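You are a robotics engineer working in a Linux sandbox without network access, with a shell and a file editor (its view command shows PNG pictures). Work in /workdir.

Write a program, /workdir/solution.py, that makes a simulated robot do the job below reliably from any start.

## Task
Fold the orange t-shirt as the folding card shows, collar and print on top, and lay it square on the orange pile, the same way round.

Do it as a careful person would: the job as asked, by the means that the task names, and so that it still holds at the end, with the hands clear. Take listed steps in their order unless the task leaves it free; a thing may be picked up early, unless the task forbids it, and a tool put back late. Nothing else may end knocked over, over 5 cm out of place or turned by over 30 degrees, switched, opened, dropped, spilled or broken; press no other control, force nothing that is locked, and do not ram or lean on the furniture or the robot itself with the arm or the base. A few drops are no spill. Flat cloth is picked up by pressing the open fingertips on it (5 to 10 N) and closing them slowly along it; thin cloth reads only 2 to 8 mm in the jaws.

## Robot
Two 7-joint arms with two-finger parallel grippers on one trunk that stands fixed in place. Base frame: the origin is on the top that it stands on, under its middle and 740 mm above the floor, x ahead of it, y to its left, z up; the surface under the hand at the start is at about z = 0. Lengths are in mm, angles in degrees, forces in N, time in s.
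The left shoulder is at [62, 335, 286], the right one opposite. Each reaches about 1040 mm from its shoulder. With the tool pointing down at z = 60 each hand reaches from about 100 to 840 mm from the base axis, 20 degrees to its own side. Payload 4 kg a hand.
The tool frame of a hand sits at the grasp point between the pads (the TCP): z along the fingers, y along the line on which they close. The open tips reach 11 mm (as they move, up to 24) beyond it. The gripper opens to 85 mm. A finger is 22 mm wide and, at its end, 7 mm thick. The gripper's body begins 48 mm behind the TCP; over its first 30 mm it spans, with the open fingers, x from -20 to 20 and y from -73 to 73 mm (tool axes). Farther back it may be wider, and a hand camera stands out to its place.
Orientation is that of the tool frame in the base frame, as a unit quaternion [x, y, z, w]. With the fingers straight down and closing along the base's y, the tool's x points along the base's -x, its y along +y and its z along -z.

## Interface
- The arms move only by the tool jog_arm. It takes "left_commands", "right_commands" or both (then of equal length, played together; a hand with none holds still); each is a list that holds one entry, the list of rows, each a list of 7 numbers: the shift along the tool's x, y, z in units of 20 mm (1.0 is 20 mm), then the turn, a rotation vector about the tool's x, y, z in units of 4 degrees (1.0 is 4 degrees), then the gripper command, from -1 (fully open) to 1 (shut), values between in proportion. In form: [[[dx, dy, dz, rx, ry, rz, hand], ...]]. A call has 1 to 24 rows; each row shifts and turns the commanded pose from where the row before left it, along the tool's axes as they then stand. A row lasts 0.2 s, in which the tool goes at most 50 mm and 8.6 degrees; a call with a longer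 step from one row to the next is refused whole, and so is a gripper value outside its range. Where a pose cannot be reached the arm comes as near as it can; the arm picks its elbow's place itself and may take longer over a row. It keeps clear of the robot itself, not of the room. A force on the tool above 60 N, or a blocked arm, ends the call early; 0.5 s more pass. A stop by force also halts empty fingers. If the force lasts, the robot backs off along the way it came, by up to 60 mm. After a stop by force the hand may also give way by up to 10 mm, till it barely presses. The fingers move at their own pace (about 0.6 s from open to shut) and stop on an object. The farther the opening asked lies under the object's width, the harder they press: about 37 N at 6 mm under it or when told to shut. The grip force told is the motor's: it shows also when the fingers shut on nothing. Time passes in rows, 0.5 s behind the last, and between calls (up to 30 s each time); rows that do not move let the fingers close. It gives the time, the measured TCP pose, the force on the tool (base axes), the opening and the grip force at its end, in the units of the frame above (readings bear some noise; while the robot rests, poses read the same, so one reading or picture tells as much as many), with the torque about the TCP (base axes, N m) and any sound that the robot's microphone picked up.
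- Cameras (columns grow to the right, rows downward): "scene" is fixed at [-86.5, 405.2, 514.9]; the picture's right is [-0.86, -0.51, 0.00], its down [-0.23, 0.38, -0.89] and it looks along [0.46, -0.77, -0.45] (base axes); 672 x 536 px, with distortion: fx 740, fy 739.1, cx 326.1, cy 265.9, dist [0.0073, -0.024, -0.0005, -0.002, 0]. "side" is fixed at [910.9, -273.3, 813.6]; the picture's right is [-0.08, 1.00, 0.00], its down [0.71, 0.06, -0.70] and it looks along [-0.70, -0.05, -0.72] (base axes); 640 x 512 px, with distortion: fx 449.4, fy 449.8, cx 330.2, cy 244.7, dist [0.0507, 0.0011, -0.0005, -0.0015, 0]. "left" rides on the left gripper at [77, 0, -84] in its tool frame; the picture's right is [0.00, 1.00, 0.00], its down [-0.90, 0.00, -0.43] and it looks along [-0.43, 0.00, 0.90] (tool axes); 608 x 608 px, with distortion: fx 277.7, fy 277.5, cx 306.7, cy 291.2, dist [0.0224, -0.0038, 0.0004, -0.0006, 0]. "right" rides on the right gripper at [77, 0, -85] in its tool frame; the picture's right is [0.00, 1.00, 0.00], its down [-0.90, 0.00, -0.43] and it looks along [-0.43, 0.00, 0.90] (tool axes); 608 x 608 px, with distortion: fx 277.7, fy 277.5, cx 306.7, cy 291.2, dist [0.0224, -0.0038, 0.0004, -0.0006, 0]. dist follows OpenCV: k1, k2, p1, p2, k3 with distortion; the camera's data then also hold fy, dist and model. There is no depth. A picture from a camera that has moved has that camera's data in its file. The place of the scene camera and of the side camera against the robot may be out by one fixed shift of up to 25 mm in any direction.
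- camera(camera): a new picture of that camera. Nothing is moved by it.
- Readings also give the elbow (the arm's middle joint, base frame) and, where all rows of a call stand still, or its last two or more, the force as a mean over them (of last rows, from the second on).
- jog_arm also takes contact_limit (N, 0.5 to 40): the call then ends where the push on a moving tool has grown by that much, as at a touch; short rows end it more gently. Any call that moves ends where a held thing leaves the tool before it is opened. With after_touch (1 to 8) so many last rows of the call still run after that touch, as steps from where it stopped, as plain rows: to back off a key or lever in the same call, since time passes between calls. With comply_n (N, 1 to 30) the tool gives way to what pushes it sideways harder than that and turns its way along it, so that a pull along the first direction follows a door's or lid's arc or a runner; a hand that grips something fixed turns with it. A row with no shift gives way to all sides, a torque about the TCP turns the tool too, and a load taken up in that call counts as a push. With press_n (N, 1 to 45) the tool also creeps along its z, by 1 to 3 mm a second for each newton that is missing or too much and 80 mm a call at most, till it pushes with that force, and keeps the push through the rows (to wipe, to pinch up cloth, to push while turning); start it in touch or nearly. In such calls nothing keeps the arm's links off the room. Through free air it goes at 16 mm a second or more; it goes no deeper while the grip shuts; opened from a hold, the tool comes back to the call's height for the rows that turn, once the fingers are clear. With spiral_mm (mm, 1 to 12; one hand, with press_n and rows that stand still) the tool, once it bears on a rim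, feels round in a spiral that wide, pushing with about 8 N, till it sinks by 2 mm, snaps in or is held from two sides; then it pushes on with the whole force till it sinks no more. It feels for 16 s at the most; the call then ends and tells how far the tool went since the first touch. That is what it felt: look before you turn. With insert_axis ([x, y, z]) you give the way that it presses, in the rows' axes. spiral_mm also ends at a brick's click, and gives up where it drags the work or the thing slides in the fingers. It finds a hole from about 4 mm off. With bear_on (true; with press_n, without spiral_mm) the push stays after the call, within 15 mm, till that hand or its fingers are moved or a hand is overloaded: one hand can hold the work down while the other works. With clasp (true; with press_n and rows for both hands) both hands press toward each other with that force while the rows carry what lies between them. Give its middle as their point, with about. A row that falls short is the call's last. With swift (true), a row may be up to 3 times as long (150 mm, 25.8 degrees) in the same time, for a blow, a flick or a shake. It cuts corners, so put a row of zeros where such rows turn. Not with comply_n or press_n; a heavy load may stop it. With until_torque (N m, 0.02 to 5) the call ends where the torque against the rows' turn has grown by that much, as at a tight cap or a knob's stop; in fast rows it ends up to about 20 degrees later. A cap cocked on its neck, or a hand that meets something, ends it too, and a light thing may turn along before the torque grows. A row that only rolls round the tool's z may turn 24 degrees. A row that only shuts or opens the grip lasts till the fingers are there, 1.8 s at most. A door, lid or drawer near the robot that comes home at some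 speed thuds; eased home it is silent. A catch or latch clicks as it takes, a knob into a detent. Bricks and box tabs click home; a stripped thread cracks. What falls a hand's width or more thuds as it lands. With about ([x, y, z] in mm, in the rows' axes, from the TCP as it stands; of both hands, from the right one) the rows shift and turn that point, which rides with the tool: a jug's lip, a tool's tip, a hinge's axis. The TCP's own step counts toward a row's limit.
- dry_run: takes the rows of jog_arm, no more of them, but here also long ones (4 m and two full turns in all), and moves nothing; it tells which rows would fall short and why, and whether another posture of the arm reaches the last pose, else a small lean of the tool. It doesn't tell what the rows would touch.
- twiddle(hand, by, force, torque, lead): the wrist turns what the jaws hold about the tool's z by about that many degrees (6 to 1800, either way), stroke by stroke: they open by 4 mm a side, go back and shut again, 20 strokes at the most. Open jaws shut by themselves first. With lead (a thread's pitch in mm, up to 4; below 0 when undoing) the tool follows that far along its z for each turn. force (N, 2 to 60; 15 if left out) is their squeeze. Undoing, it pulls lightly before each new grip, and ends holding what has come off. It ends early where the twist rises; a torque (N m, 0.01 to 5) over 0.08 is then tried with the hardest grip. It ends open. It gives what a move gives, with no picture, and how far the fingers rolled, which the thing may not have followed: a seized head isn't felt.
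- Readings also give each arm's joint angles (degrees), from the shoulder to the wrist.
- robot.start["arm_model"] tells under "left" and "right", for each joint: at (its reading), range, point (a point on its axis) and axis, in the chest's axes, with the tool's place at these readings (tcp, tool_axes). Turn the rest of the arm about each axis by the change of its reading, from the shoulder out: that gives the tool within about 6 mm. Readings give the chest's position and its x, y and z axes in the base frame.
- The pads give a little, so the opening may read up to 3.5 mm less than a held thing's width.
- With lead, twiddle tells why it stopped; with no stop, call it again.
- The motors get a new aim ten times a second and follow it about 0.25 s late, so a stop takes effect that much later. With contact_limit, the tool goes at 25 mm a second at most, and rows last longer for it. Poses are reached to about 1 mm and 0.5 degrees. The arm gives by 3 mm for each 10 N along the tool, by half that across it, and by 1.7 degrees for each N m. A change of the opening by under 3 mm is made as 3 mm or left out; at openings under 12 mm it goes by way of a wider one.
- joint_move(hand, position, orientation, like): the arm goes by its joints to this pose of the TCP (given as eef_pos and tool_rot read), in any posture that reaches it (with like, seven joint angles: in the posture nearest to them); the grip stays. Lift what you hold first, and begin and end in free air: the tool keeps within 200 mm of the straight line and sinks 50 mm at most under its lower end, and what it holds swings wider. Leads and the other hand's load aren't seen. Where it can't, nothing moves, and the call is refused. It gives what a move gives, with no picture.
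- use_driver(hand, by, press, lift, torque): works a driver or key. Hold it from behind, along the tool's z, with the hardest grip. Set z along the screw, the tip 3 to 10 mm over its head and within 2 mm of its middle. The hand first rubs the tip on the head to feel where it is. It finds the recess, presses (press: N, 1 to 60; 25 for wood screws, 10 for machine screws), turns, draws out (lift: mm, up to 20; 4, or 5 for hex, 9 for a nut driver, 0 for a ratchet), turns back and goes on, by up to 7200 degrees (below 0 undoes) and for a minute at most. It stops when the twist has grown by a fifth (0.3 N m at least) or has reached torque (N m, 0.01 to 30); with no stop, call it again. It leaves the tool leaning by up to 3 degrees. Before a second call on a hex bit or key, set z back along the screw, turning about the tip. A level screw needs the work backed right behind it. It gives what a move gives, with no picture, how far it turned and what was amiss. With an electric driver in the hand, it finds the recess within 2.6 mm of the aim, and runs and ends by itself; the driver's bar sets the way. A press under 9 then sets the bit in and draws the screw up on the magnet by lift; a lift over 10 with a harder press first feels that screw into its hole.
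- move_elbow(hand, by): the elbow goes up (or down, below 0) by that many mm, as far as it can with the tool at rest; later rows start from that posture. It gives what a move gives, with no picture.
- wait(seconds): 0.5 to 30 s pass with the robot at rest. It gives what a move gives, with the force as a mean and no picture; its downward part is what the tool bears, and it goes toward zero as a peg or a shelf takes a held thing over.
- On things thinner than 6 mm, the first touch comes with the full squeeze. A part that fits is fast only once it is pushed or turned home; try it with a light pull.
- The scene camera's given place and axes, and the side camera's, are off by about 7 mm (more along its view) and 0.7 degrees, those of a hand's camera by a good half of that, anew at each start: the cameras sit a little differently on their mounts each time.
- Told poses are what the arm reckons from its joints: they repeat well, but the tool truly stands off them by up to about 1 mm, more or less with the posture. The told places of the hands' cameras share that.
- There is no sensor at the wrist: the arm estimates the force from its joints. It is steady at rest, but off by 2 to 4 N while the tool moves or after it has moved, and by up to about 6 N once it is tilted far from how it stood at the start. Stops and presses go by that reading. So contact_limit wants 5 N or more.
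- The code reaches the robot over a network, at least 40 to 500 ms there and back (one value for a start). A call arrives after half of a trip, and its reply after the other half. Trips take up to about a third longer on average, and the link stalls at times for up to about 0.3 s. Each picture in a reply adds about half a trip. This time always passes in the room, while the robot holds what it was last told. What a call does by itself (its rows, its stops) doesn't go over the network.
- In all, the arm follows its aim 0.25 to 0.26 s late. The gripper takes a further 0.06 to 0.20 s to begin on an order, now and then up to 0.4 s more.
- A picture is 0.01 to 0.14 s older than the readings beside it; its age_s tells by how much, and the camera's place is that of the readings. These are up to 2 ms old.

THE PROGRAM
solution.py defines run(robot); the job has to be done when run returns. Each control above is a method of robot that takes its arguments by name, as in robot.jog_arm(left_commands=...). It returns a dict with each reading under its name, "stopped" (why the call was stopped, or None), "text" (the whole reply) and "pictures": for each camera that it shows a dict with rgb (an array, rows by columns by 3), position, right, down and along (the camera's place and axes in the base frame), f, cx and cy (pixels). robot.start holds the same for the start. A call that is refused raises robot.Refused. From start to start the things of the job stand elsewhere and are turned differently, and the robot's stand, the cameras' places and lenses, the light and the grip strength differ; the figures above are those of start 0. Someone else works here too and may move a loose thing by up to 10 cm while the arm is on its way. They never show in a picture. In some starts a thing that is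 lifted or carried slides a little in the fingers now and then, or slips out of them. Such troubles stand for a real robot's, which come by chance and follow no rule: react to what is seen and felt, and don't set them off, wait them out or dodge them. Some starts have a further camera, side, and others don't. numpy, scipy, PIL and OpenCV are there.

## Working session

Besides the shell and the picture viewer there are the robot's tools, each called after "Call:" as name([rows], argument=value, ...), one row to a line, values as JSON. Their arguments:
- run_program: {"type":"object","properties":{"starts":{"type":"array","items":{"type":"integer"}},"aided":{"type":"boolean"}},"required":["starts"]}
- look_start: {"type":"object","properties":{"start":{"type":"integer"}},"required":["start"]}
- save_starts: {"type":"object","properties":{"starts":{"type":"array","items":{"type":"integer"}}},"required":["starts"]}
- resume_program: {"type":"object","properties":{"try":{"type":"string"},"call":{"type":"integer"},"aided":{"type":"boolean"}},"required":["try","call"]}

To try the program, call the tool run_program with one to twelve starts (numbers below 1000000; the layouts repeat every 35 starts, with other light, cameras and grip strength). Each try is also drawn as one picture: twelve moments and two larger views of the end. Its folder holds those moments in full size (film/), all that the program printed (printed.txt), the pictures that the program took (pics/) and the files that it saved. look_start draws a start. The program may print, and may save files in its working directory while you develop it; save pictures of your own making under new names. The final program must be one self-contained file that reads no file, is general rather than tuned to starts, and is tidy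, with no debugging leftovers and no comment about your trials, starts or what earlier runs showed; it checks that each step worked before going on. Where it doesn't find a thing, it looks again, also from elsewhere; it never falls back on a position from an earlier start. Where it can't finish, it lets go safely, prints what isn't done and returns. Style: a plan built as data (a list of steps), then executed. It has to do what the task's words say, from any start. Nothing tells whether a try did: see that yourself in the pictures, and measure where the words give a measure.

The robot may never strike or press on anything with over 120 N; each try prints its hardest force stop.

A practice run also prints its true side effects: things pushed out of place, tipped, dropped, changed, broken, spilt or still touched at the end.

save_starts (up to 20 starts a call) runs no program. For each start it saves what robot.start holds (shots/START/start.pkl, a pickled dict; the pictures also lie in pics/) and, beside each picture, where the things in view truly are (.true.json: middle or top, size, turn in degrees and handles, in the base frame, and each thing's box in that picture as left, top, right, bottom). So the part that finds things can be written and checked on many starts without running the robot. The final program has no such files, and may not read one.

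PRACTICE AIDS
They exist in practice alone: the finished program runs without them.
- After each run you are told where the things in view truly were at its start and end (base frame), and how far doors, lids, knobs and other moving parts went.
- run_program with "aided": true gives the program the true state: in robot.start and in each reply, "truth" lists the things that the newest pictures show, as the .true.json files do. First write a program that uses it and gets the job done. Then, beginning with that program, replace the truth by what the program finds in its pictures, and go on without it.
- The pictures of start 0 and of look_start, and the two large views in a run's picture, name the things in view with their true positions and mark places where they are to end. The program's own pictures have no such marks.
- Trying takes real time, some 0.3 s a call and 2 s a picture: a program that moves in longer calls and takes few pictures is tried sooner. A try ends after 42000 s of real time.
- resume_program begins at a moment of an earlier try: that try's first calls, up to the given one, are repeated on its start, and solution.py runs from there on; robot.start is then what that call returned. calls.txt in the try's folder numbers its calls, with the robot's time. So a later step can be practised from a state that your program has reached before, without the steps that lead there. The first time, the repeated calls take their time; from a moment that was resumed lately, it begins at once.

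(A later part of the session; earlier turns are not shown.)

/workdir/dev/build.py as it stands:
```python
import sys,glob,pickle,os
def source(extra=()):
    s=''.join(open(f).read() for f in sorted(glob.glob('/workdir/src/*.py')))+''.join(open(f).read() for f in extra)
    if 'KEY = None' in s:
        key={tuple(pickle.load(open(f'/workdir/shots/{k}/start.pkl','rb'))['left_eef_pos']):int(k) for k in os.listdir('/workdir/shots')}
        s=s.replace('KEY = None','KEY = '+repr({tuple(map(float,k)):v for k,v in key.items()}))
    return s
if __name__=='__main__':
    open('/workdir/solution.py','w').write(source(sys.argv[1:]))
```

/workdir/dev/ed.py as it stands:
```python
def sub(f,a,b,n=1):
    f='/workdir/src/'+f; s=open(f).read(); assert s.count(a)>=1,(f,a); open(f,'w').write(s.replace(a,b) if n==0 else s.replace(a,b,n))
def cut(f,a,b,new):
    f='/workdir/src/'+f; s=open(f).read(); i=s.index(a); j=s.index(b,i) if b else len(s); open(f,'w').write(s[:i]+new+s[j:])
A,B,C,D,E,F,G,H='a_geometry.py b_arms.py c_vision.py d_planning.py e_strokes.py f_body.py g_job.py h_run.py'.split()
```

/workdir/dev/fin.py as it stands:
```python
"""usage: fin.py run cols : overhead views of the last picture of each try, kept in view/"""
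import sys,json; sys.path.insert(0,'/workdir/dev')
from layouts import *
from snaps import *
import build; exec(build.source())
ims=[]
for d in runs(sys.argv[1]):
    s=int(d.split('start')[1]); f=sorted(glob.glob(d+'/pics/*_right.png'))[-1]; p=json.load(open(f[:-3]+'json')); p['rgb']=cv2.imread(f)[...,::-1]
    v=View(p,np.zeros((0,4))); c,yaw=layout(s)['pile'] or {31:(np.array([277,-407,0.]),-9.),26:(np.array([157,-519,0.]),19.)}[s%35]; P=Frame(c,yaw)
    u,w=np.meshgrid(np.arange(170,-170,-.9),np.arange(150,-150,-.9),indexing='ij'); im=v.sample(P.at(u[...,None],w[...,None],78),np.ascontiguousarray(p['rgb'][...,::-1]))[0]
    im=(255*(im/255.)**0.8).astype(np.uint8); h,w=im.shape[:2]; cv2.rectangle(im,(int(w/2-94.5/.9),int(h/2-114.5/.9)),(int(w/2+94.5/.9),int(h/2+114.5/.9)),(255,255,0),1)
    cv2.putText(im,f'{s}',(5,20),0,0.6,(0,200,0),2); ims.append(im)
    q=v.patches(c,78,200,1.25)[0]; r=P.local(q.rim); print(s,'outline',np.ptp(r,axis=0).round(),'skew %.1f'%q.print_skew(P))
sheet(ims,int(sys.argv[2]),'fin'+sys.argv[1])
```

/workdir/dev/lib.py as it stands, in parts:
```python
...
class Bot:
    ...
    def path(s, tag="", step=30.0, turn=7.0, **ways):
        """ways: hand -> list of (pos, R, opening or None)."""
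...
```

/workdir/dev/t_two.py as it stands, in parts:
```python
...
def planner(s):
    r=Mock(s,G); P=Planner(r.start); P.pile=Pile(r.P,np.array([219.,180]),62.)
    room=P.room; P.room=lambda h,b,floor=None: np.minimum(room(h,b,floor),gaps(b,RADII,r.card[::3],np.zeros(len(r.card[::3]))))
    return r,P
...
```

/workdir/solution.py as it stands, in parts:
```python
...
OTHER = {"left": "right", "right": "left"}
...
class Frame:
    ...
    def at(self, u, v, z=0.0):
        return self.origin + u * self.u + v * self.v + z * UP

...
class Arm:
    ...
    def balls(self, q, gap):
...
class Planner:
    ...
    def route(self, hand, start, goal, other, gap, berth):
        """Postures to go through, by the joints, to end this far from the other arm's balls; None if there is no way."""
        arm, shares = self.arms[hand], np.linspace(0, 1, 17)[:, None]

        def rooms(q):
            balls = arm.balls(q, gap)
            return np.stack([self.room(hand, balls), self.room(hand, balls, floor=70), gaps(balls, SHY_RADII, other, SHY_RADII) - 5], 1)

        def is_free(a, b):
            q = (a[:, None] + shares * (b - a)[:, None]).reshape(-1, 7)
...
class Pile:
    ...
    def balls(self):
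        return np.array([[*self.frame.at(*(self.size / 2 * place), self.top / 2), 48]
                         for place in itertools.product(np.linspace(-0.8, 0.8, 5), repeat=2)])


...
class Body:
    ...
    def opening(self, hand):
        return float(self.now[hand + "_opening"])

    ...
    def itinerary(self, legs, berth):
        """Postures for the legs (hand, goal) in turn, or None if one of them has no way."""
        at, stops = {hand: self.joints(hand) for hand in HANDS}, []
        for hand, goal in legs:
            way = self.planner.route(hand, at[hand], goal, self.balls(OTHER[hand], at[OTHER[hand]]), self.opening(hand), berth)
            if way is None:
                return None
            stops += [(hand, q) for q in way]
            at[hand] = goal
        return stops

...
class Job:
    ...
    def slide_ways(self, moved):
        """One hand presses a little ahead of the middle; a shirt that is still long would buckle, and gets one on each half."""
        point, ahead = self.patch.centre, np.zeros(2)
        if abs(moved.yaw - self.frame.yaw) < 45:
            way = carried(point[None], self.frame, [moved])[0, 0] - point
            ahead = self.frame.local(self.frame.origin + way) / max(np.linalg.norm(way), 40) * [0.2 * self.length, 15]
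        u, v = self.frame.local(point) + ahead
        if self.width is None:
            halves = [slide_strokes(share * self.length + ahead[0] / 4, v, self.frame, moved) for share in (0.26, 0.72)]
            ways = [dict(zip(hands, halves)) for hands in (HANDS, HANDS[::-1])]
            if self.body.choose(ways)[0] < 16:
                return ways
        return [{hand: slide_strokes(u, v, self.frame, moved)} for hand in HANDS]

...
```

Call:
run_program(starts=[290,307,294,300,310,311,301,303,283,284,314,306], aided=true)

```text
start 290: the program ran to its end; ended at 324 s after 133 calls; force stops 0; side effects: none; picture: runs/034_start290/film.png
truly, at the start (base frame, mm): orange t-shirt middle [352.0, 28.0, 2.0], its own corners (two of the hem, then the upper outer ends) [[313.0, -255.0, 2.0], [71.0, -26.0, 2.0], [247.0, 285.0, 3.0], [613.0, -62.0, 3.0]], the middle of its top edge [491.0, 175.0, 2.0], 100% lying open; folded orange t-shirt middle [479.0, -467.0, 52.0], turned -32.0 degrees; folded orange t-shirt middle [476.0, -456.0, 31.0], turned -31.0 degrees; folded orange t-shirt middle [478.0, -463.0, 10.0], turned -34.0 degrees; folding card middle [843.0, -267.0, 133.0], turned -45.0 degrees
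truly, at the end (base frame, mm): orange t-shirt middle [475.0, -468.0, 73.0], its own corners (two of the hem, then the upper outer ends) [[488.0, -364.0, 76.0], [541.0, -409.0, 77.0], [463.0, -414.0, 72.0], [528.0, -474.0, 77.0]], the middle of its top edge [528.0, -390.0, 71.0], 26% lying open; folded orange t-shirt middle [479.0, -467.0, 52.0], turned -32.0 degrees; tissue carton middle [184.0, 495.0, 40.0], turned -50.0 degrees; folded orange t-shirt middle [476.0, -456.0, 31.0], turned -31.0 degrees; folded orange t-shirt middle [478.0, -463.0, 10.0], turned -34.0 degrees
The shirt lies folded on its pile.

start 307: the program ran to its end; ended at 303 s after 131 calls; force stops 0; side effects: none; picture: runs/034_start307/film.png
truly, at the start (base frame, mm): orange t-shirt middle [339.0, 21.0, 2.0], its own corners (two of the hem, then the upper outer ends) [[306.0, -262.0, 2.0], [60.0, -38.0, 2.0], [230.0, 276.0, 3.0], [602.0, -64.0, 3.0]], the middle of its top edge [475.0, 171.0, 2.0], 100% lying open; folded orange t-shirt middle [450.0, -359.0, 52.0], turned -11.0 degrees; folded orange t-shirt middle [448.0, -357.0, 31.0], turned -10.0 degrees; folded orange t-shirt middle [454.0, -363.0, 10.0], turned -13.0 degrees
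truly, at the end (base frame, mm): orange t-shirt middle [446.0, -367.0, 73.0], its own corners (two of the hem, then the upper outer ends) [[427.0, -265.0, 72.0], [499.0, -283.0, 71.0], [407.0, -328.0, 73.0], [501.0, -357.0, 76.0]], the middle of its top edge [460.0, -262.0, 70.0], 28% lying open; folded orange t-shirt middle [450.0, -359.0, 52.0], turned -12.0 degrees; tissue carton middle [184.0, 495.0, 40.0], turned -50.0 degrees; folded orange t-shirt middle [448.0, -357.0, 31.0], turned -10.0 degrees; folded orange t-shirt middle [454.0, -363.0, 10.0], turned -13.0 degrees
The shirt lies folded on its pile.

start 294: the program ran to its end; ended at 370 s after 130 calls; force stops 0; side effects: none; picture: runs/034_start294/film.png
truly, at the start (base frame, mm): orange t-shirt middle [348.0, -7.0, 2.0], its own corners (two of the hem, then the upper outer ends) [[294.0, -287.0, 2.0], [65.0, -45.0, 2.0], [259.0, 255.0, 3.0], [605.0, -112.0, 3.0]], the middle of its top edge [496.0, 132.0, 2.0], 100% lying open; folded orange t-shirt middle [440.0, -351.0, 52.0], turned -54.0 degrees; folded orange t-shirt middle [445.0, -349.0, 31.0], turned -53.0 degrees; folded orange t-shirt middle [445.0, -358.0, 10.0], turned -56.0 degrees; folding card middle [827.0, -222.0, 133.0], turned -53.0 degrees
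truly, at the end (base frame, mm): orange t-shirt middle [432.0, -353.0, 74.0], its own corners (two of the hem, then the upper outer ends) [[495.0, -274.0, 72.0], [519.0, -328.0, 73.0], [424.0, -288.0, 72.0], [487.0, -381.0, 76.0]], the middle of its top edge [519.0, -288.0, 69.0], 26% lying open; folded orange t-shirt middle [440.0, -351.0, 52.0], turned -54.0 degrees; tissue carton middle [184.0, 495.0, 40.0], turned -50.0 degrees; folded orange t-shirt middle [445.0, -349.0, 31.0], turned -53.0 degrees; folded orange t-shirt middle [445.0, -358.0, 10.0], turned -56.0 degrees
The shirt lies folded on its pile.

start 300: the program ran to its end; ended at 333 s after 134 calls; force stops 0; side effects: none; picture: runs/034_start300/film.png
truly, at the start (base frame, mm): orange t-shirt middle [328.0, -106.0, 2.0], its own corners (two of the hem, then the upper outer ends) [[206.0, -364.0, 2.0], [45.0, -73.0, 2.0], [306.0, 171.0, 3.0], [551.0, -271.0, 3.0]], the middle of its top edge [505.0, -7.0, 2.0], 100% lying open; folded orange t-shirt middle [519.0, -477.0, 52.0], turned -25.0 degrees; folded orange t-shirt middle [518.0, -470.0, 31.0], turned -24.0 degrees; folded orange t-shirt middle [520.0, -476.0, 10.0], turned -27.0 degrees
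truly, at the end (base frame, mm): orange t-shirt middle [515.0, -486.0, 74.0], its own corners (two of the hem, then the upper outer ends) [[536.0, -387.0, 79.0], [564.0, -420.0, 77.0], [474.0, -441.0, 72.0], [581.0, -489.0, 76.0]], the middle of its top edge [565.0, -398.0, 74.0], 25% lying open; tissue carton middle [254.0, 424.0, 40.0], turned -50.0 degrees; folded orange t-shirt middle [519.0, -477.0, 52.0], turned -25.0 degrees; folded orange t-shirt middle [518.0, -470.0, 31.0], turned -24.0 degrees; folded orange t-shirt middle [520.0, -476.0, 10.0], turned -27.0 degrees
The shirt lies folded on its pile.

start 310: the program ran to its end; ended at 338 s after 137 calls; force stops 0; side effects: none; picture: runs/034_start310/film.png
truly, at the start (base frame, mm): orange t-shirt middle [278.0, -82.0, 2.0], its own corners (two of the hem, then the upper outer ends) [[234.0, -364.0, 2.0], [-3.0, -130.0, 2.0], [179.0, 177.0, 3.0], [538.0, -178.0, 3.0]], the middle of its top edge [421.0, 62.0, 2.0], 100% lying open; folded orange t-shirt middle [515.0, -462.0, 52.0], turned -18.0 degrees; folded orange t-shirt middle [515.0, -459.0, 31.0], turned -16.0 degrees; folded orange t-shirt middle [520.0, -466.0, 10.0], turned -19.0 degrees
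truly, at the end (base frame, mm): orange t-shirt middle [516.0, -465.0, 74.0], its own corners (two of the hem, then the upper outer ends) [[518.0, -365.0, 72.0], [570.0, -393.0, 73.0], [470.0, -422.0, 72.0], [577.0, -457.0, 76.0]], the middle of its top edge [535.0, -363.0, 70.0], 26% lying open; folded orange t-shirt middle [515.0, -462.0, 52.0], turned -18.0 degrees; tissue carton middle [184.0, 495.0, 40.0], turned -50.0 degrees; folded orange t-shirt middle [515.0, -459.0, 31.0], turned -16.0 degrees; folded orange t-shirt middle [520.0, -466.0, 10.0], turned -19.0 degrees
The shirt lies folded on its pile.

start 311: the program ran to its end; ended at 328 s after 128 calls; force stops 0; side effects: none; picture: runs/034_start311/film.png
truly, at the start (base frame, mm): orange t-shirt middle [342.0, 104.0, 2.0], its own corners (two of the hem, then the upper outer ends) [[88.0, -25.0, 2.0], [139.0, 304.0, 2.0], [494.0, 336.0, 3.0], [417.0, -163.0, 3.0]], the middle of its top edge [542.0, 73.0, 2.0], 100% lying open; folded orange t-shirt middle [277.0, -407.0, 52.0], turned -99.0 degrees; folded orange t-shirt middle [282.0, -409.0, 31.0], turned -98.0 degrees; tissue carton middle [630.0, 520.0, 40.0], turned -95.0 degrees; folding card middle [577.0, -466.0, 133.0], turned -92.0 degrees; folded orange t-shirt middle [276.0, -415.0, 10.0], turned -101.0 degrees
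truly, at the end (base frame, mm): orange t-shirt middle [265.0, -402.0, 73.0], its own corners (two of the hem, then the upper outer ends) [[361.0, -383.0, 73.0], [353.0, -454.0, 72.0], [306.0, -358.0, 77.0], [283.0, -458.0, 77.0]], the middle of its top edge [376.0, -411.0, 69.0], 27% lying open; folded orange t-shirt middle [277.0, -407.0, 52.0], turned -99.0 degrees; folded orange t-shirt middle [282.0, -409.0, 31.0], turned -98.0 degrees; folded orange t-shirt middle [276.0, -415.0, 10.0], turned -101.0 degrees
The shirt lies folded on its pile.

start 301: the program ran to its end; ended at 295 s after 123 calls; force stops 0; side effects: none; picture: runs/034_start301/film.png
truly, at the start (base frame, mm): orange t-shirt middle [307.0, -17.0, 2.0], its own corners (two of the hem, then the upper outer ends) [[299.0, -302.0, 2.0], [34.0, -100.0, 2.0], [176.0, 227.0, 3.0], [577.0, -79.0, 3.0]], the middle of its top edge [430.0, 144.0, 2.0], 100% lying open; folded orange t-shirt middle [449.0, -402.0, 52.0], turned -17.0 degrees; folded orange t-shirt middle [449.0, -399.0, 31.0], turned -16.0 degrees; folded orange t-shirt middle [454.0, -406.0, 10.0], turned -19.0 degrees
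truly, at the end (base frame, mm): orange t-shirt middle [448.0, -406.0, 74.0], its own corners (two of the hem, then the upper outer ends) [[443.0, -302.0, 72.0], [491.0, -327.0, 77.0], [399.0, -362.0, 72.0], [513.0, -399.0, 76.0]], the middle of its top edge [483.0, -306.0, 71.0], 26% lying open; folded orange t-shirt middle [449.0, -402.0, 52.0], turned -17.0 degrees; tissue carton middle [184.0, 495.0, 40.0], turned -50.0 degrees; folded orange t-shirt middle [449.0, -399.0, 31.0], turned -16.0 degrees; folded orange t-shirt middle [454.0, -406.0, 10.0], turned -19.0 degrees
The shirt lies folded on its pile.

start 303: the program ran to its end; ended at 309 s after 130 calls; force stops 0; side effects: none; picture: runs/034_start303/film.png
truly, at the start (base frame, mm): orange t-shirt middle [343.0, 41.0, 2.0], its own corners (two of the hem, then the upper outer ends) [[267.0, -234.0, 2.0], [58.0, 25.0, 2.0], [274.0, 309.0, 3.0], [590.0, -84.0, 3.0]], the middle of its top edge [501.0, 168.0, 2.0], 100% lying open; folded orange t-shirt middle [504.0, -470.0, 52.0], turned -29.0 degrees; folded orange t-shirt middle [502.0, -461.0, 31.0], turned -28.0 degrees; folded orange t-shirt middle [503.0, -467.0, 10.0], turned -31.0 degrees; folding card middle [826.0, -228.0, 133.0], turned -41.0 degrees
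truly, at the end (base frame, mm): orange t-shirt middle [500.0, -473.0, 74.0], its own corners (two of the hem, then the upper outer ends) [[511.0, -368.0, 72.0], [574.0, -407.0, 74.0], [471.0, -430.0, 72.0], [538.0, -469.0, 73.0]], the middle of its top edge [552.0, -387.0, 69.0], 27% lying open; folded orange t-shirt middle [504.0, -470.0, 52.0], turned -29.0 degrees; tissue carton middle [184.0, 495.0, 40.0], turned -50.0 degrees; folded orange t-shirt middle [502.0, -461.0, 31.0], turned -28.0 degrees; folded orange t-shirt middle [503.0, -467.0, 10.0], turned -31.0 degrees
The shirt lies folded on its pile.

start 283: the program ran to its end; ended at 304 s after 128 calls; force stops 0; side effects: none; picture: runs/034_start283/film.png
truly, at the start (base frame, mm): orange t-shirt middle [339.0, 25.0, 2.0], its own corners (two of the hem, then the upper outer ends) [[262.0, -250.0, 2.0], [54.0, 10.0, 2.0], [271.0, 293.0, 3.0], [586.0, -101.0, 3.0]], the middle of its top edge [498.0, 151.0, 2.0], 100% lying open; folded orange t-shirt middle [528.0, -450.0, 52.0], turned -73.0 degrees; folded orange t-shirt middle [527.0, -442.0, 31.0], turned -72.0 degrees; folded orange t-shirt middle [524.0, -450.0, 10.0], turned -74.0 degrees; folding card middle [866.0, -286.0, 133.0], turned -40.0 degrees
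truly, at the end (base frame, mm): orange t-shirt middle [523.0, -448.0, 76.0], its own corners (two of the hem, then the upper outer ends) [[601.0, -390.0, 74.0], [612.0, -439.0, 72.0], [538.0, -386.0, 75.0], [568.0, -487.0, 75.0]], the middle of its top edge [621.0, -409.0, 68.0], 24% lying open; folded orange t-shirt middle [528.0, -450.0, 52.0], turned -73.0 degrees; tissue carton middle [184.0, 495.0, 40.0], turned -50.0 degrees; folded orange t-shirt middle [527.0, -442.0, 31.0], turned -72.0 degrees; folded orange t-shirt middle [524.0, -450.0, 10.0], turned -74.0 degrees
The shirt lies folded on its pile.

start 284: the program ran to its end; ended at 397 s after 147 calls; force stops 0; side effects: none; picture: runs/034_start284/film.png
truly, at the start (base frame, mm): orange t-shirt middle [270.0, -91.0, 2.0], its own corners (two of the hem, then the upper outer ends) [[228.0, -373.0, 2.0], [-11.0, -141.0, 2.0], [169.0, 167.0, 3.0], [530.0, -185.0, 3.0]], the middle of its top edge [411.0, 54.0, 2.0], 100% lying open; folded orange t-shirt middle [396.0, -445.0, 52.0], turned -50.0 degrees; folded orange t-shirt middle [399.0, -441.0, 31.0], turned -49.0 degrees; folded orange t-shirt middle [400.0, -451.0, 10.0], turned -52.0 degrees; folding card middle [872.0, -356.0, 133.0], turned -42.0 degrees
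truly, at the end (base frame, mm): orange t-shirt middle [390.0, -445.0, 73.0], its own corners (two of the hem, then the upper outer ends) [[448.0, -370.0, 72.0], [469.0, -397.0, 78.0], [378.0, -375.0, 76.0], [449.0, -465.0, 76.0]], the middle of its top edge [478.0, -387.0, 70.0], 25% lying open; folded orange t-shirt middle [396.0, -445.0, 52.0], turned -50.0 degrees; folded orange t-shirt middle [399.0, -441.0, 31.0], turned -49.0 degrees; folded orange t-shirt middle [400.0, -451.0, 10.0], turned -52.0 degrees
The shirt lies folded on its pile.

start 314: the program ran to its end; ended at 352 s after 136 calls; force stops 0; side effects: none; picture: runs/034_start314/film.png
truly, at the start (base frame, mm): orange t-shirt middle [290.0, -67.0, 2.0], its own corners (two of the hem, then the upper outer ends) [[246.0, -349.0, 2.0], [9.0, -115.0, 2.0], [191.0, 191.0, 3.0], [550.0, -163.0, 3.0]], the middle of its top edge [433.0, 77.0, 2.0], 100% lying open; folded orange t-shirt middle [533.0, -460.0, 52.0], turned -23.0 degrees; folded orange t-shirt middle [533.0, -455.0, 31.0], turned -22.0 degrees; folded orange t-shirt middle [536.0, -461.0, 10.0], turned -24.0 degrees
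truly, at the end (base frame, mm): orange t-shirt middle [531.0, -463.0, 74.0], its own corners (two of the hem, then the upper outer ends) [[545.0, -365.0, 72.0], [588.0, -393.0, 77.0], [488.0, -414.0, 72.0], [590.0, -459.0, 76.0]], the middle of its top edge [576.0, -367.0, 66.0], 26% lying open; folded orange t-shirt middle [533.0, -460.0, 52.0], turned -23.0 degrees; tissue carton middle [184.0, 495.0, 40.0], turned -50.0 degrees; folded orange t-shirt middle [533.0, -455.0, 31.0], turned -22.0 degrees; folded orange t-shirt middle [536.0, -461.0, 10.0], turned -24.0 degrees
The shirt lies folded on its pile.

start 306: the program ran to its end; ended at 327 s after 131 calls; force stops 0; side effects: none; picture: runs/034_start306/film.png
truly, at the start (base frame, mm): orange t-shirt middle [333.0, -84.0, 2.0], its own corners (two of the hem, then the upper outer ends) [[80.0, -215.0, 2.0], [128.0, 114.0, 2.0], [483.0, 149.0, 3.0], [410.0, -350.0, 3.0]], the middle of its top edge [534.0, -113.0, 2.0], 100% lying open; folding card middle [589.0, -565.0, 133.0], turned -94.0 degrees; tissue carton middle [630.0, 370.0, 40.0], turned -95.0 degrees
truly, at the end (base frame, mm): orange t-shirt middle [155.0, -517.0, 74.0], its own corners (two of the hem, then the upper outer ends) [[237.0, -450.0, 73.0], [239.0, -530.0, 73.0], [174.0, -462.0, 73.0], [196.0, -559.0, 76.0]], the middle of its top edge [253.0, -476.0, 72.0], 26% lying open; folded orange t-shirt middle [157.0, -519.0, 52.0], turned -71.0 degrees; folded orange t-shirt middle [161.0, -514.0, 31.0], turned -70.0 degrees; folded orange t-shirt middle [158.0, -520.0, 10.0], turned -72.0 degrees
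The shirt lies folded on its pile.
```

```bash
cd /workdir; export OMP_NUM_THREADS=1; python3 dev/bend.py 034; python3 dev/res.py 034; python3 dev/fin.py 034 6 | tr '\n' ';'
```

```text
034_283 s1(79,-19,-9)[-2] | 0 173 175 177 pk 178
034_284 s2(129,0,19)[0] | 0 175 178 182 pk 182
034_290 s1(0,-39,9)[0] | 0 191 190 195 pk 197
034_294 s1(78,-58,-1)[-3] | -5 172 181 186 pk 184
034_300 s2(84,-61,19)[2] | 0 174 173 176 pk 179
034_301  | -1 177 175 177 pk 181
034_303 s1(79,1,-9)[-1] | -1 187 188 185 pk 192
034_306 s2(80,58,0)[0] | -5 181 184 188 pk 193
034_307 s1(1,-38,10)[-1] | -1 184 179 186 pk 188
034_310 s2(115,-67,19)[2] | -2 175 176 178 pk 182
034_311 s2(120,-80,9)[4] | 4 186 181 179 pk 194
034_314 s2(80,-50,19)[-1] | -2 181 179 178 pk 185
283 pk [239,183] top 36.0 ['-1,36,-15,-10,0', '1,0,0,-10,0'] contra 0.003 0.000 0.009 STACK [-5. -5.] [1. 5.] [4. 2.] 2.0 1.38
284 pk [239,179] top 37.0 ['1,24,45,-10,0', '1,0,0,-10,0'] contra 0.0 0.021 0.009 STACK [-6. -5.] [3. 1.] [ 8. -4.] -2.4 1.32
290 pk [237,193] top 35.0 ['1,24,60,10,0', '1,0,0,-10,0'] contra 0.0 0.040 0.005 STACK [-7. -1.] [-1.  6.] [5. 9.] 2.8 1.13
294 pk [237,181] top 36.0 ['-1,12,45,-10,0', '1,0,0,-10,0'] contra 0.0 0.043 0.008 STACK [-2. -4.] [0. 3.] [2. 0.] 2.7 1.44
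300 pk [234,177] top 41.0 ['1,36,60,10,0', '1,0,0,-10,0'] contra 0.0 0.007 0.009 STACK [-2. -2.] [-6. -2.] [-3.  1.] -1.2 1.30
301 pk [237,180] top 41.0 ['1,12,45,10,0', '1,0,0,-10,0'] contra 0.005 0.031 0.011 STACK [-6. -0.] [2. 3.] [ 5. -5.] -1.7 1.24
303 pk [237,193] top 33.0 ['1,36,45,10,0', '1,0,0,-10,0'] contra 0.004 0.031 0.005 STACK [-6.  3.] [-3.  2.] [-1. -2.] 1.1 1.33
306 pk [235,189] top 36.0 ['1,12,75,30,36', '1,0,45,-10,0'] contra 0.0 0.000 0.020 TROUBLE the robot refused: it found no way there; nothing moved STACK [-8. -0.] [6. 3.] [4. 4.] 0.6 1.26
307 pk [239,187] top 40.0 ['1,0,45,10,0', '1,0,0,-10,0'] contra 0.002 0.060 0.008 STACK [-1.  7.] [-1.  6.] [1. 7.] 2.2 1.31
310 pk [238,182] top 37.0 ['1,36,60,10,0', '1,0,0,-10,0'] contra 0.001 0.020 0.016 STACK [-6.  4.] [-2. -0.] [ 4. -2.] 1.2 1.38
311 pk [241,194] top 29.0 ['-1,24,15,-10,12', '1,-15,15,-10,0'] contra 0.0 0.000 0.017 STACK [3. 2.] [-3.  4.] [2. 2.] 1.3 1.22
314 pk [243,182] top 37.0 ['1,36,60,10,0', '1,0,0,-10,0'] contra 0.001 0.020 0.011 STACK [-5. -3.] [ 2. -1.] [8. 0.] -3.2 1.34
283 outline [209. 177.] skew 3.1;284 outline [222. 177.] skew -1.3;290 outline [215. 192.] skew 4.2;294 outline [221. 184.] skew 3.7;300 outline [213. 177.] skew -0.3;301 outline [217. 185.] skew -0.4;303 outline [209. 186.] skew 2.4;306 outline [224. 187.] skew 2.8;307 outline [220. 193.] skew 2.7;310 outline [213. 188.] skew 3.1;311 outline [219. 185.] skew 2.1;314 outline [219. 178.] skew -1.2;
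```

View /workdir/view/fin034.png

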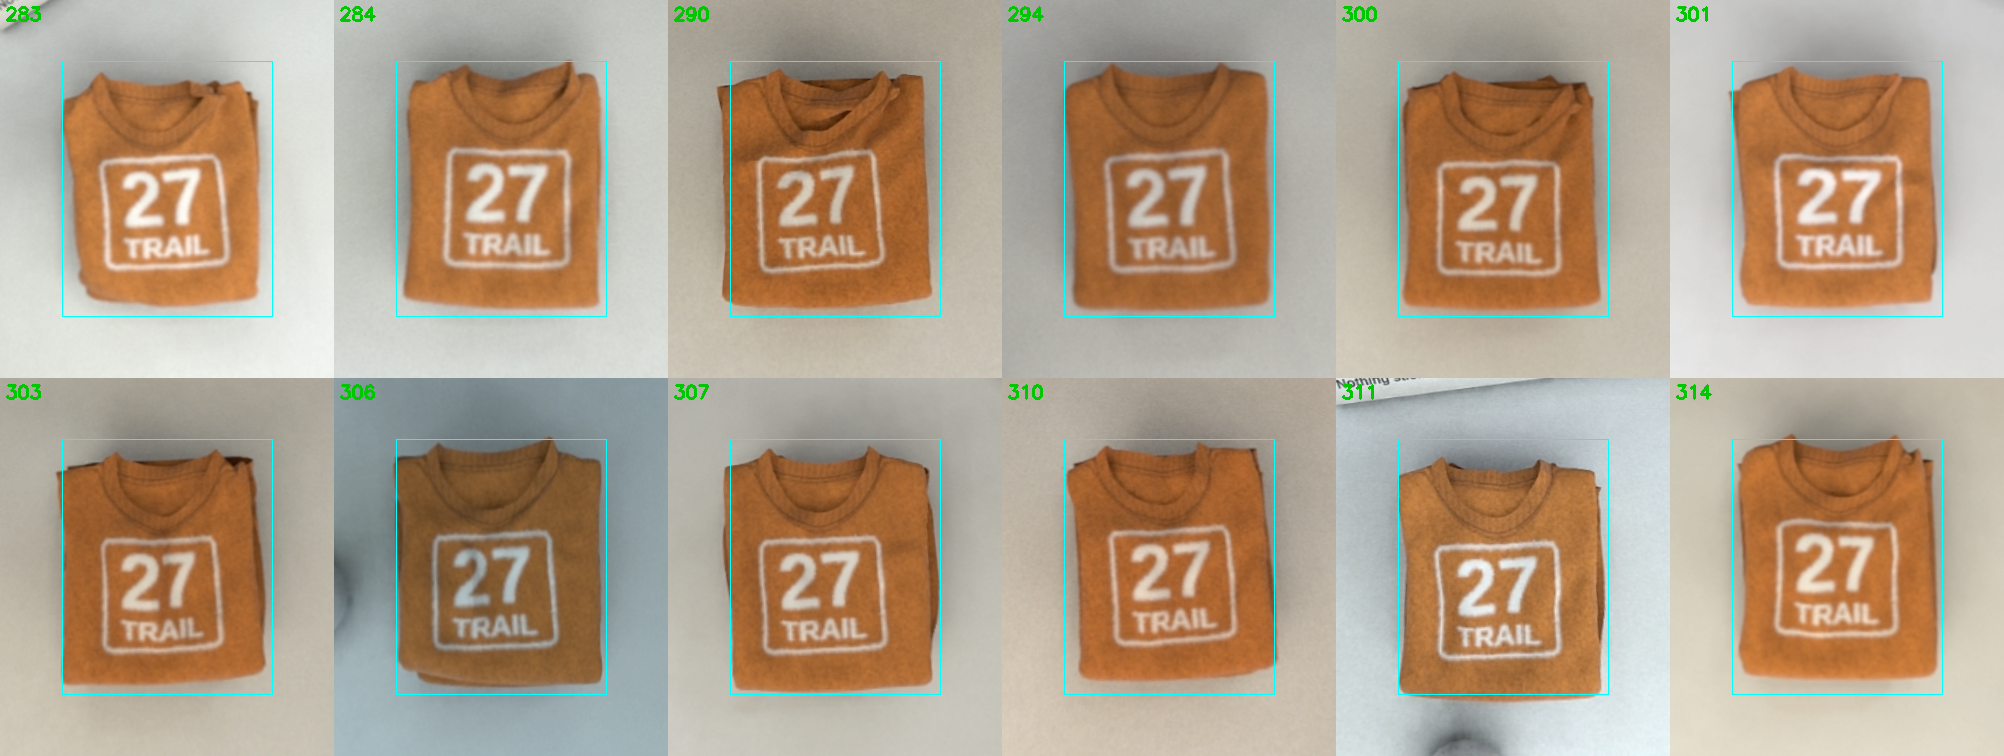

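```bash
cd /workdir; export OMP_NUM_THREADS=1; python3 dev/res.py 034 end | grep tops; cp -r src dev/src_034; python3 - <<'EOF'
import cv2,glob,numpy as np
im=cv2.imread('/workdir/runs/034_start290/film.png'); print(im.shape); print(cv2.imread(sorted(glob.glob('/workdir/runs/034_start290/film/*'))[-1]).shape)
EOF
```

```text
    tops [97] necks [100] mid [-4,3] corn [[-99,-81],[-85,86],[94,-77],[85,96]] hem [87,84] neck [101,12]
    tops [94] necks [100] mid [-5,4] corn [[-106,-82],[-96,94],[101,-80],[92,87]] hem [88,87] neck [100,-8]
    tops [92] necks [91] mid [-3,3] corn [[-97,-91],[-97,93],[99,-85],[94,101]] hem [92,82] neck [91,-1]
    tops [93] necks [100] mid [-8,3] corn [[-103,-86],[-104,90],[97,-81],[92,95]] hem [90,77] neck [101,5]
    tops [95] necks [91] mid [-10,0] corn [[-102,-91],[-104,84],[99,-75],[92,87]] hem [89,71] neck [91,-8]
    tops [96] necks [101] mid [-4,0] corn [[-98,-86],[-101,79],[102,-78],[91,100]] hem [94,84] neck [102,-4]
    tops [96] necks [95] mid [-5,2] corn [[-91,-95],[-106,92],[101,-83],[92,97]] hem [93,89] neck [96,-2]
    tops [100] necks [104] mid [-1,3] corn [[-98,-86],[-87,86],[101,-84],[100,96]] hem [98,74] neck [105,9]
    tops [94] necks [96] mid [-9,2] corn [[-103,-92],[-110,85],[95,-85],[90,101]] hem [87,85] neck [97,10]
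    tops [95] necks [100] mid [-3,-2] corn [[-90,-99],[-100,84],[108,-79],[94,90]] hem [93,83] neck [100,12]
    tops [93] necks [98] mid [-13,3] corn [[-108,-89],[-107,95],[93,-80],[89,94]] hem [79,82] neck [98,12]
    tops [96] necks [102] mid [-4,1] corn [[-99,-89],[-102,85],[93,-88],[90,92]] hem [92,83] neck [102,-3]
(1000, 1280, 3)
(400, 640, 3)
```

View /workdir/runs/034_start290/film.png

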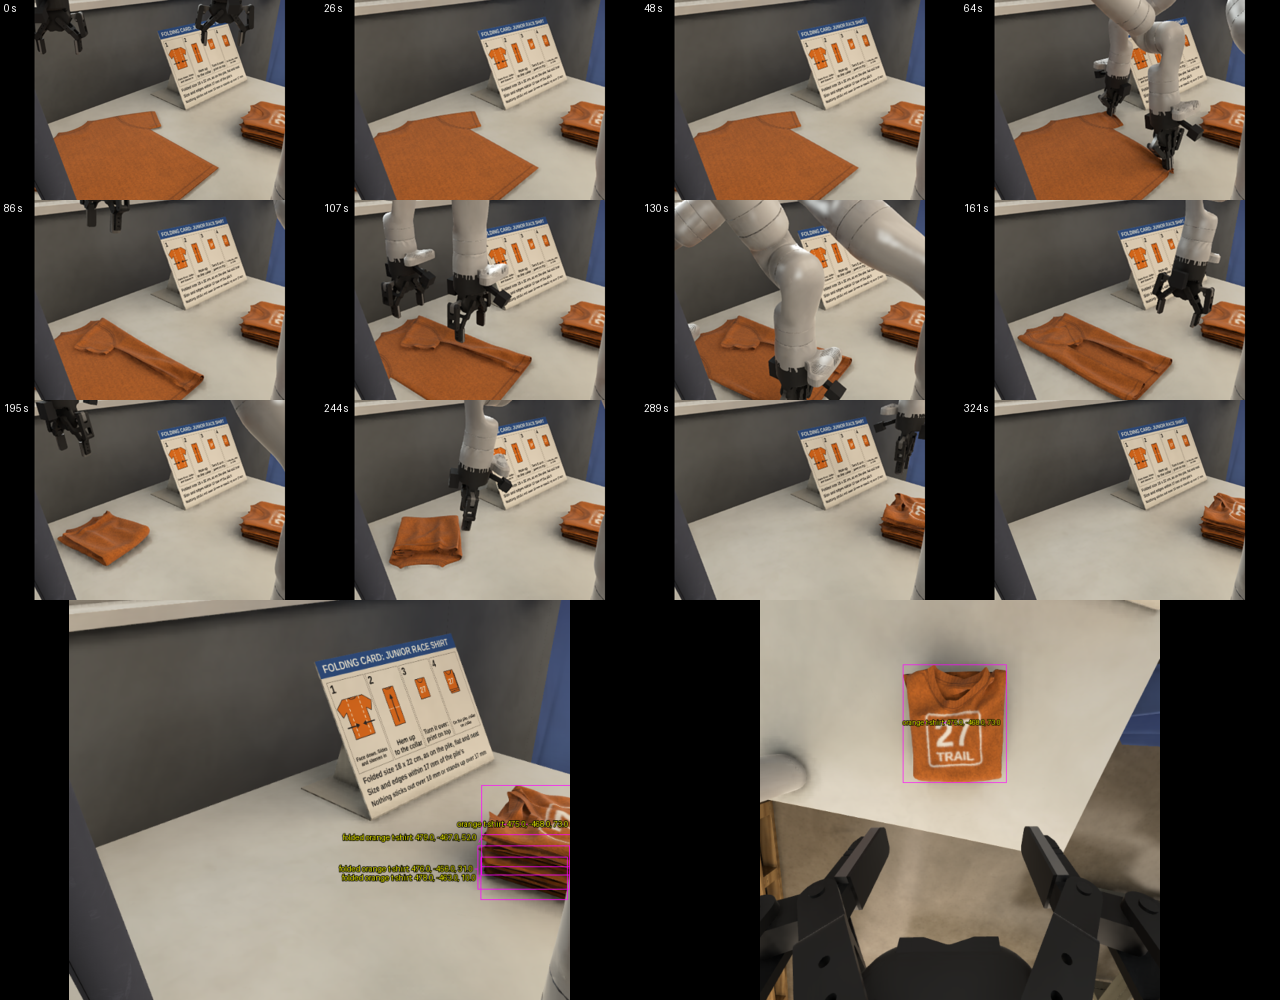

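```bash
cd /workdir; python3 - <<'EOF'
import sys; sys.path.insert(0,'dev')
from ed import *
sub(F,'''            way = self.planner.route(hand, at[hand], goal, self.balls(OTHER[hand], at[OTHER[hand]]), self.opening(hand), berth)
''','''            other = self.balls(OTHER[hand], at[OTHER[hand]])
            way = self.planner.route(hand, at[hand], goal, other, self.opening(hand), berth)
''')
sub(D,'''"""Postures to go through, by the joints, to end this far from the other arm's balls; None if there is no way."""''','''"""Postures to go through, past the other arm's balls; None if there is no way or the goal lacks this berth."""''')
sub(G,'''"""One hand presses a little ahead of the middle; a shirt that is still long would buckle, and gets one on each half."""''','''"""One hand a little ahead of the middle, or one on each half of a shirt that is still long enough to buckle."""''')
EOF
python3 dev/build.py; diff dev/final_033.py solution.py | grep '^>' | awk 'length>131' ; awk 'length>131' solution.py | wc -l; grep -n "open(\|pickle\|truth\|import " solution.py; python3 -m pyflakes solution.py 2>&1 | head; md5sum solution.py; cd /tmp/w; OMP_NUM_THREADS=1 python3 /workdir/dev/mock.py 10 | tail -1
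```

```text
2
2:import copy
3:import itertools
4:import re
5:from dataclasses import dataclass, replace
7:import cv2
8:import numpy as np
9:from scipy import ndimage
10:from scipy.optimize import least_squares
11:from scipy.spatial import cKDTree
12:from scipy.spatial.transform import Rotation
python3.13: No module named pyflakes
3c1c349675f95f7576d3be1ce9031508  solution.py
10 fold2; slide l 89 0; fold2; fold2; slide r 60 133; laid [-2.  3.] {'arms': (7, 'joint'), 'card': (30, 'joint'), 'mast': (47, 'jog'), 'slack': (6, 'joint')} t 223 cloth 44 moves 47 pics 34 cpu 38
```

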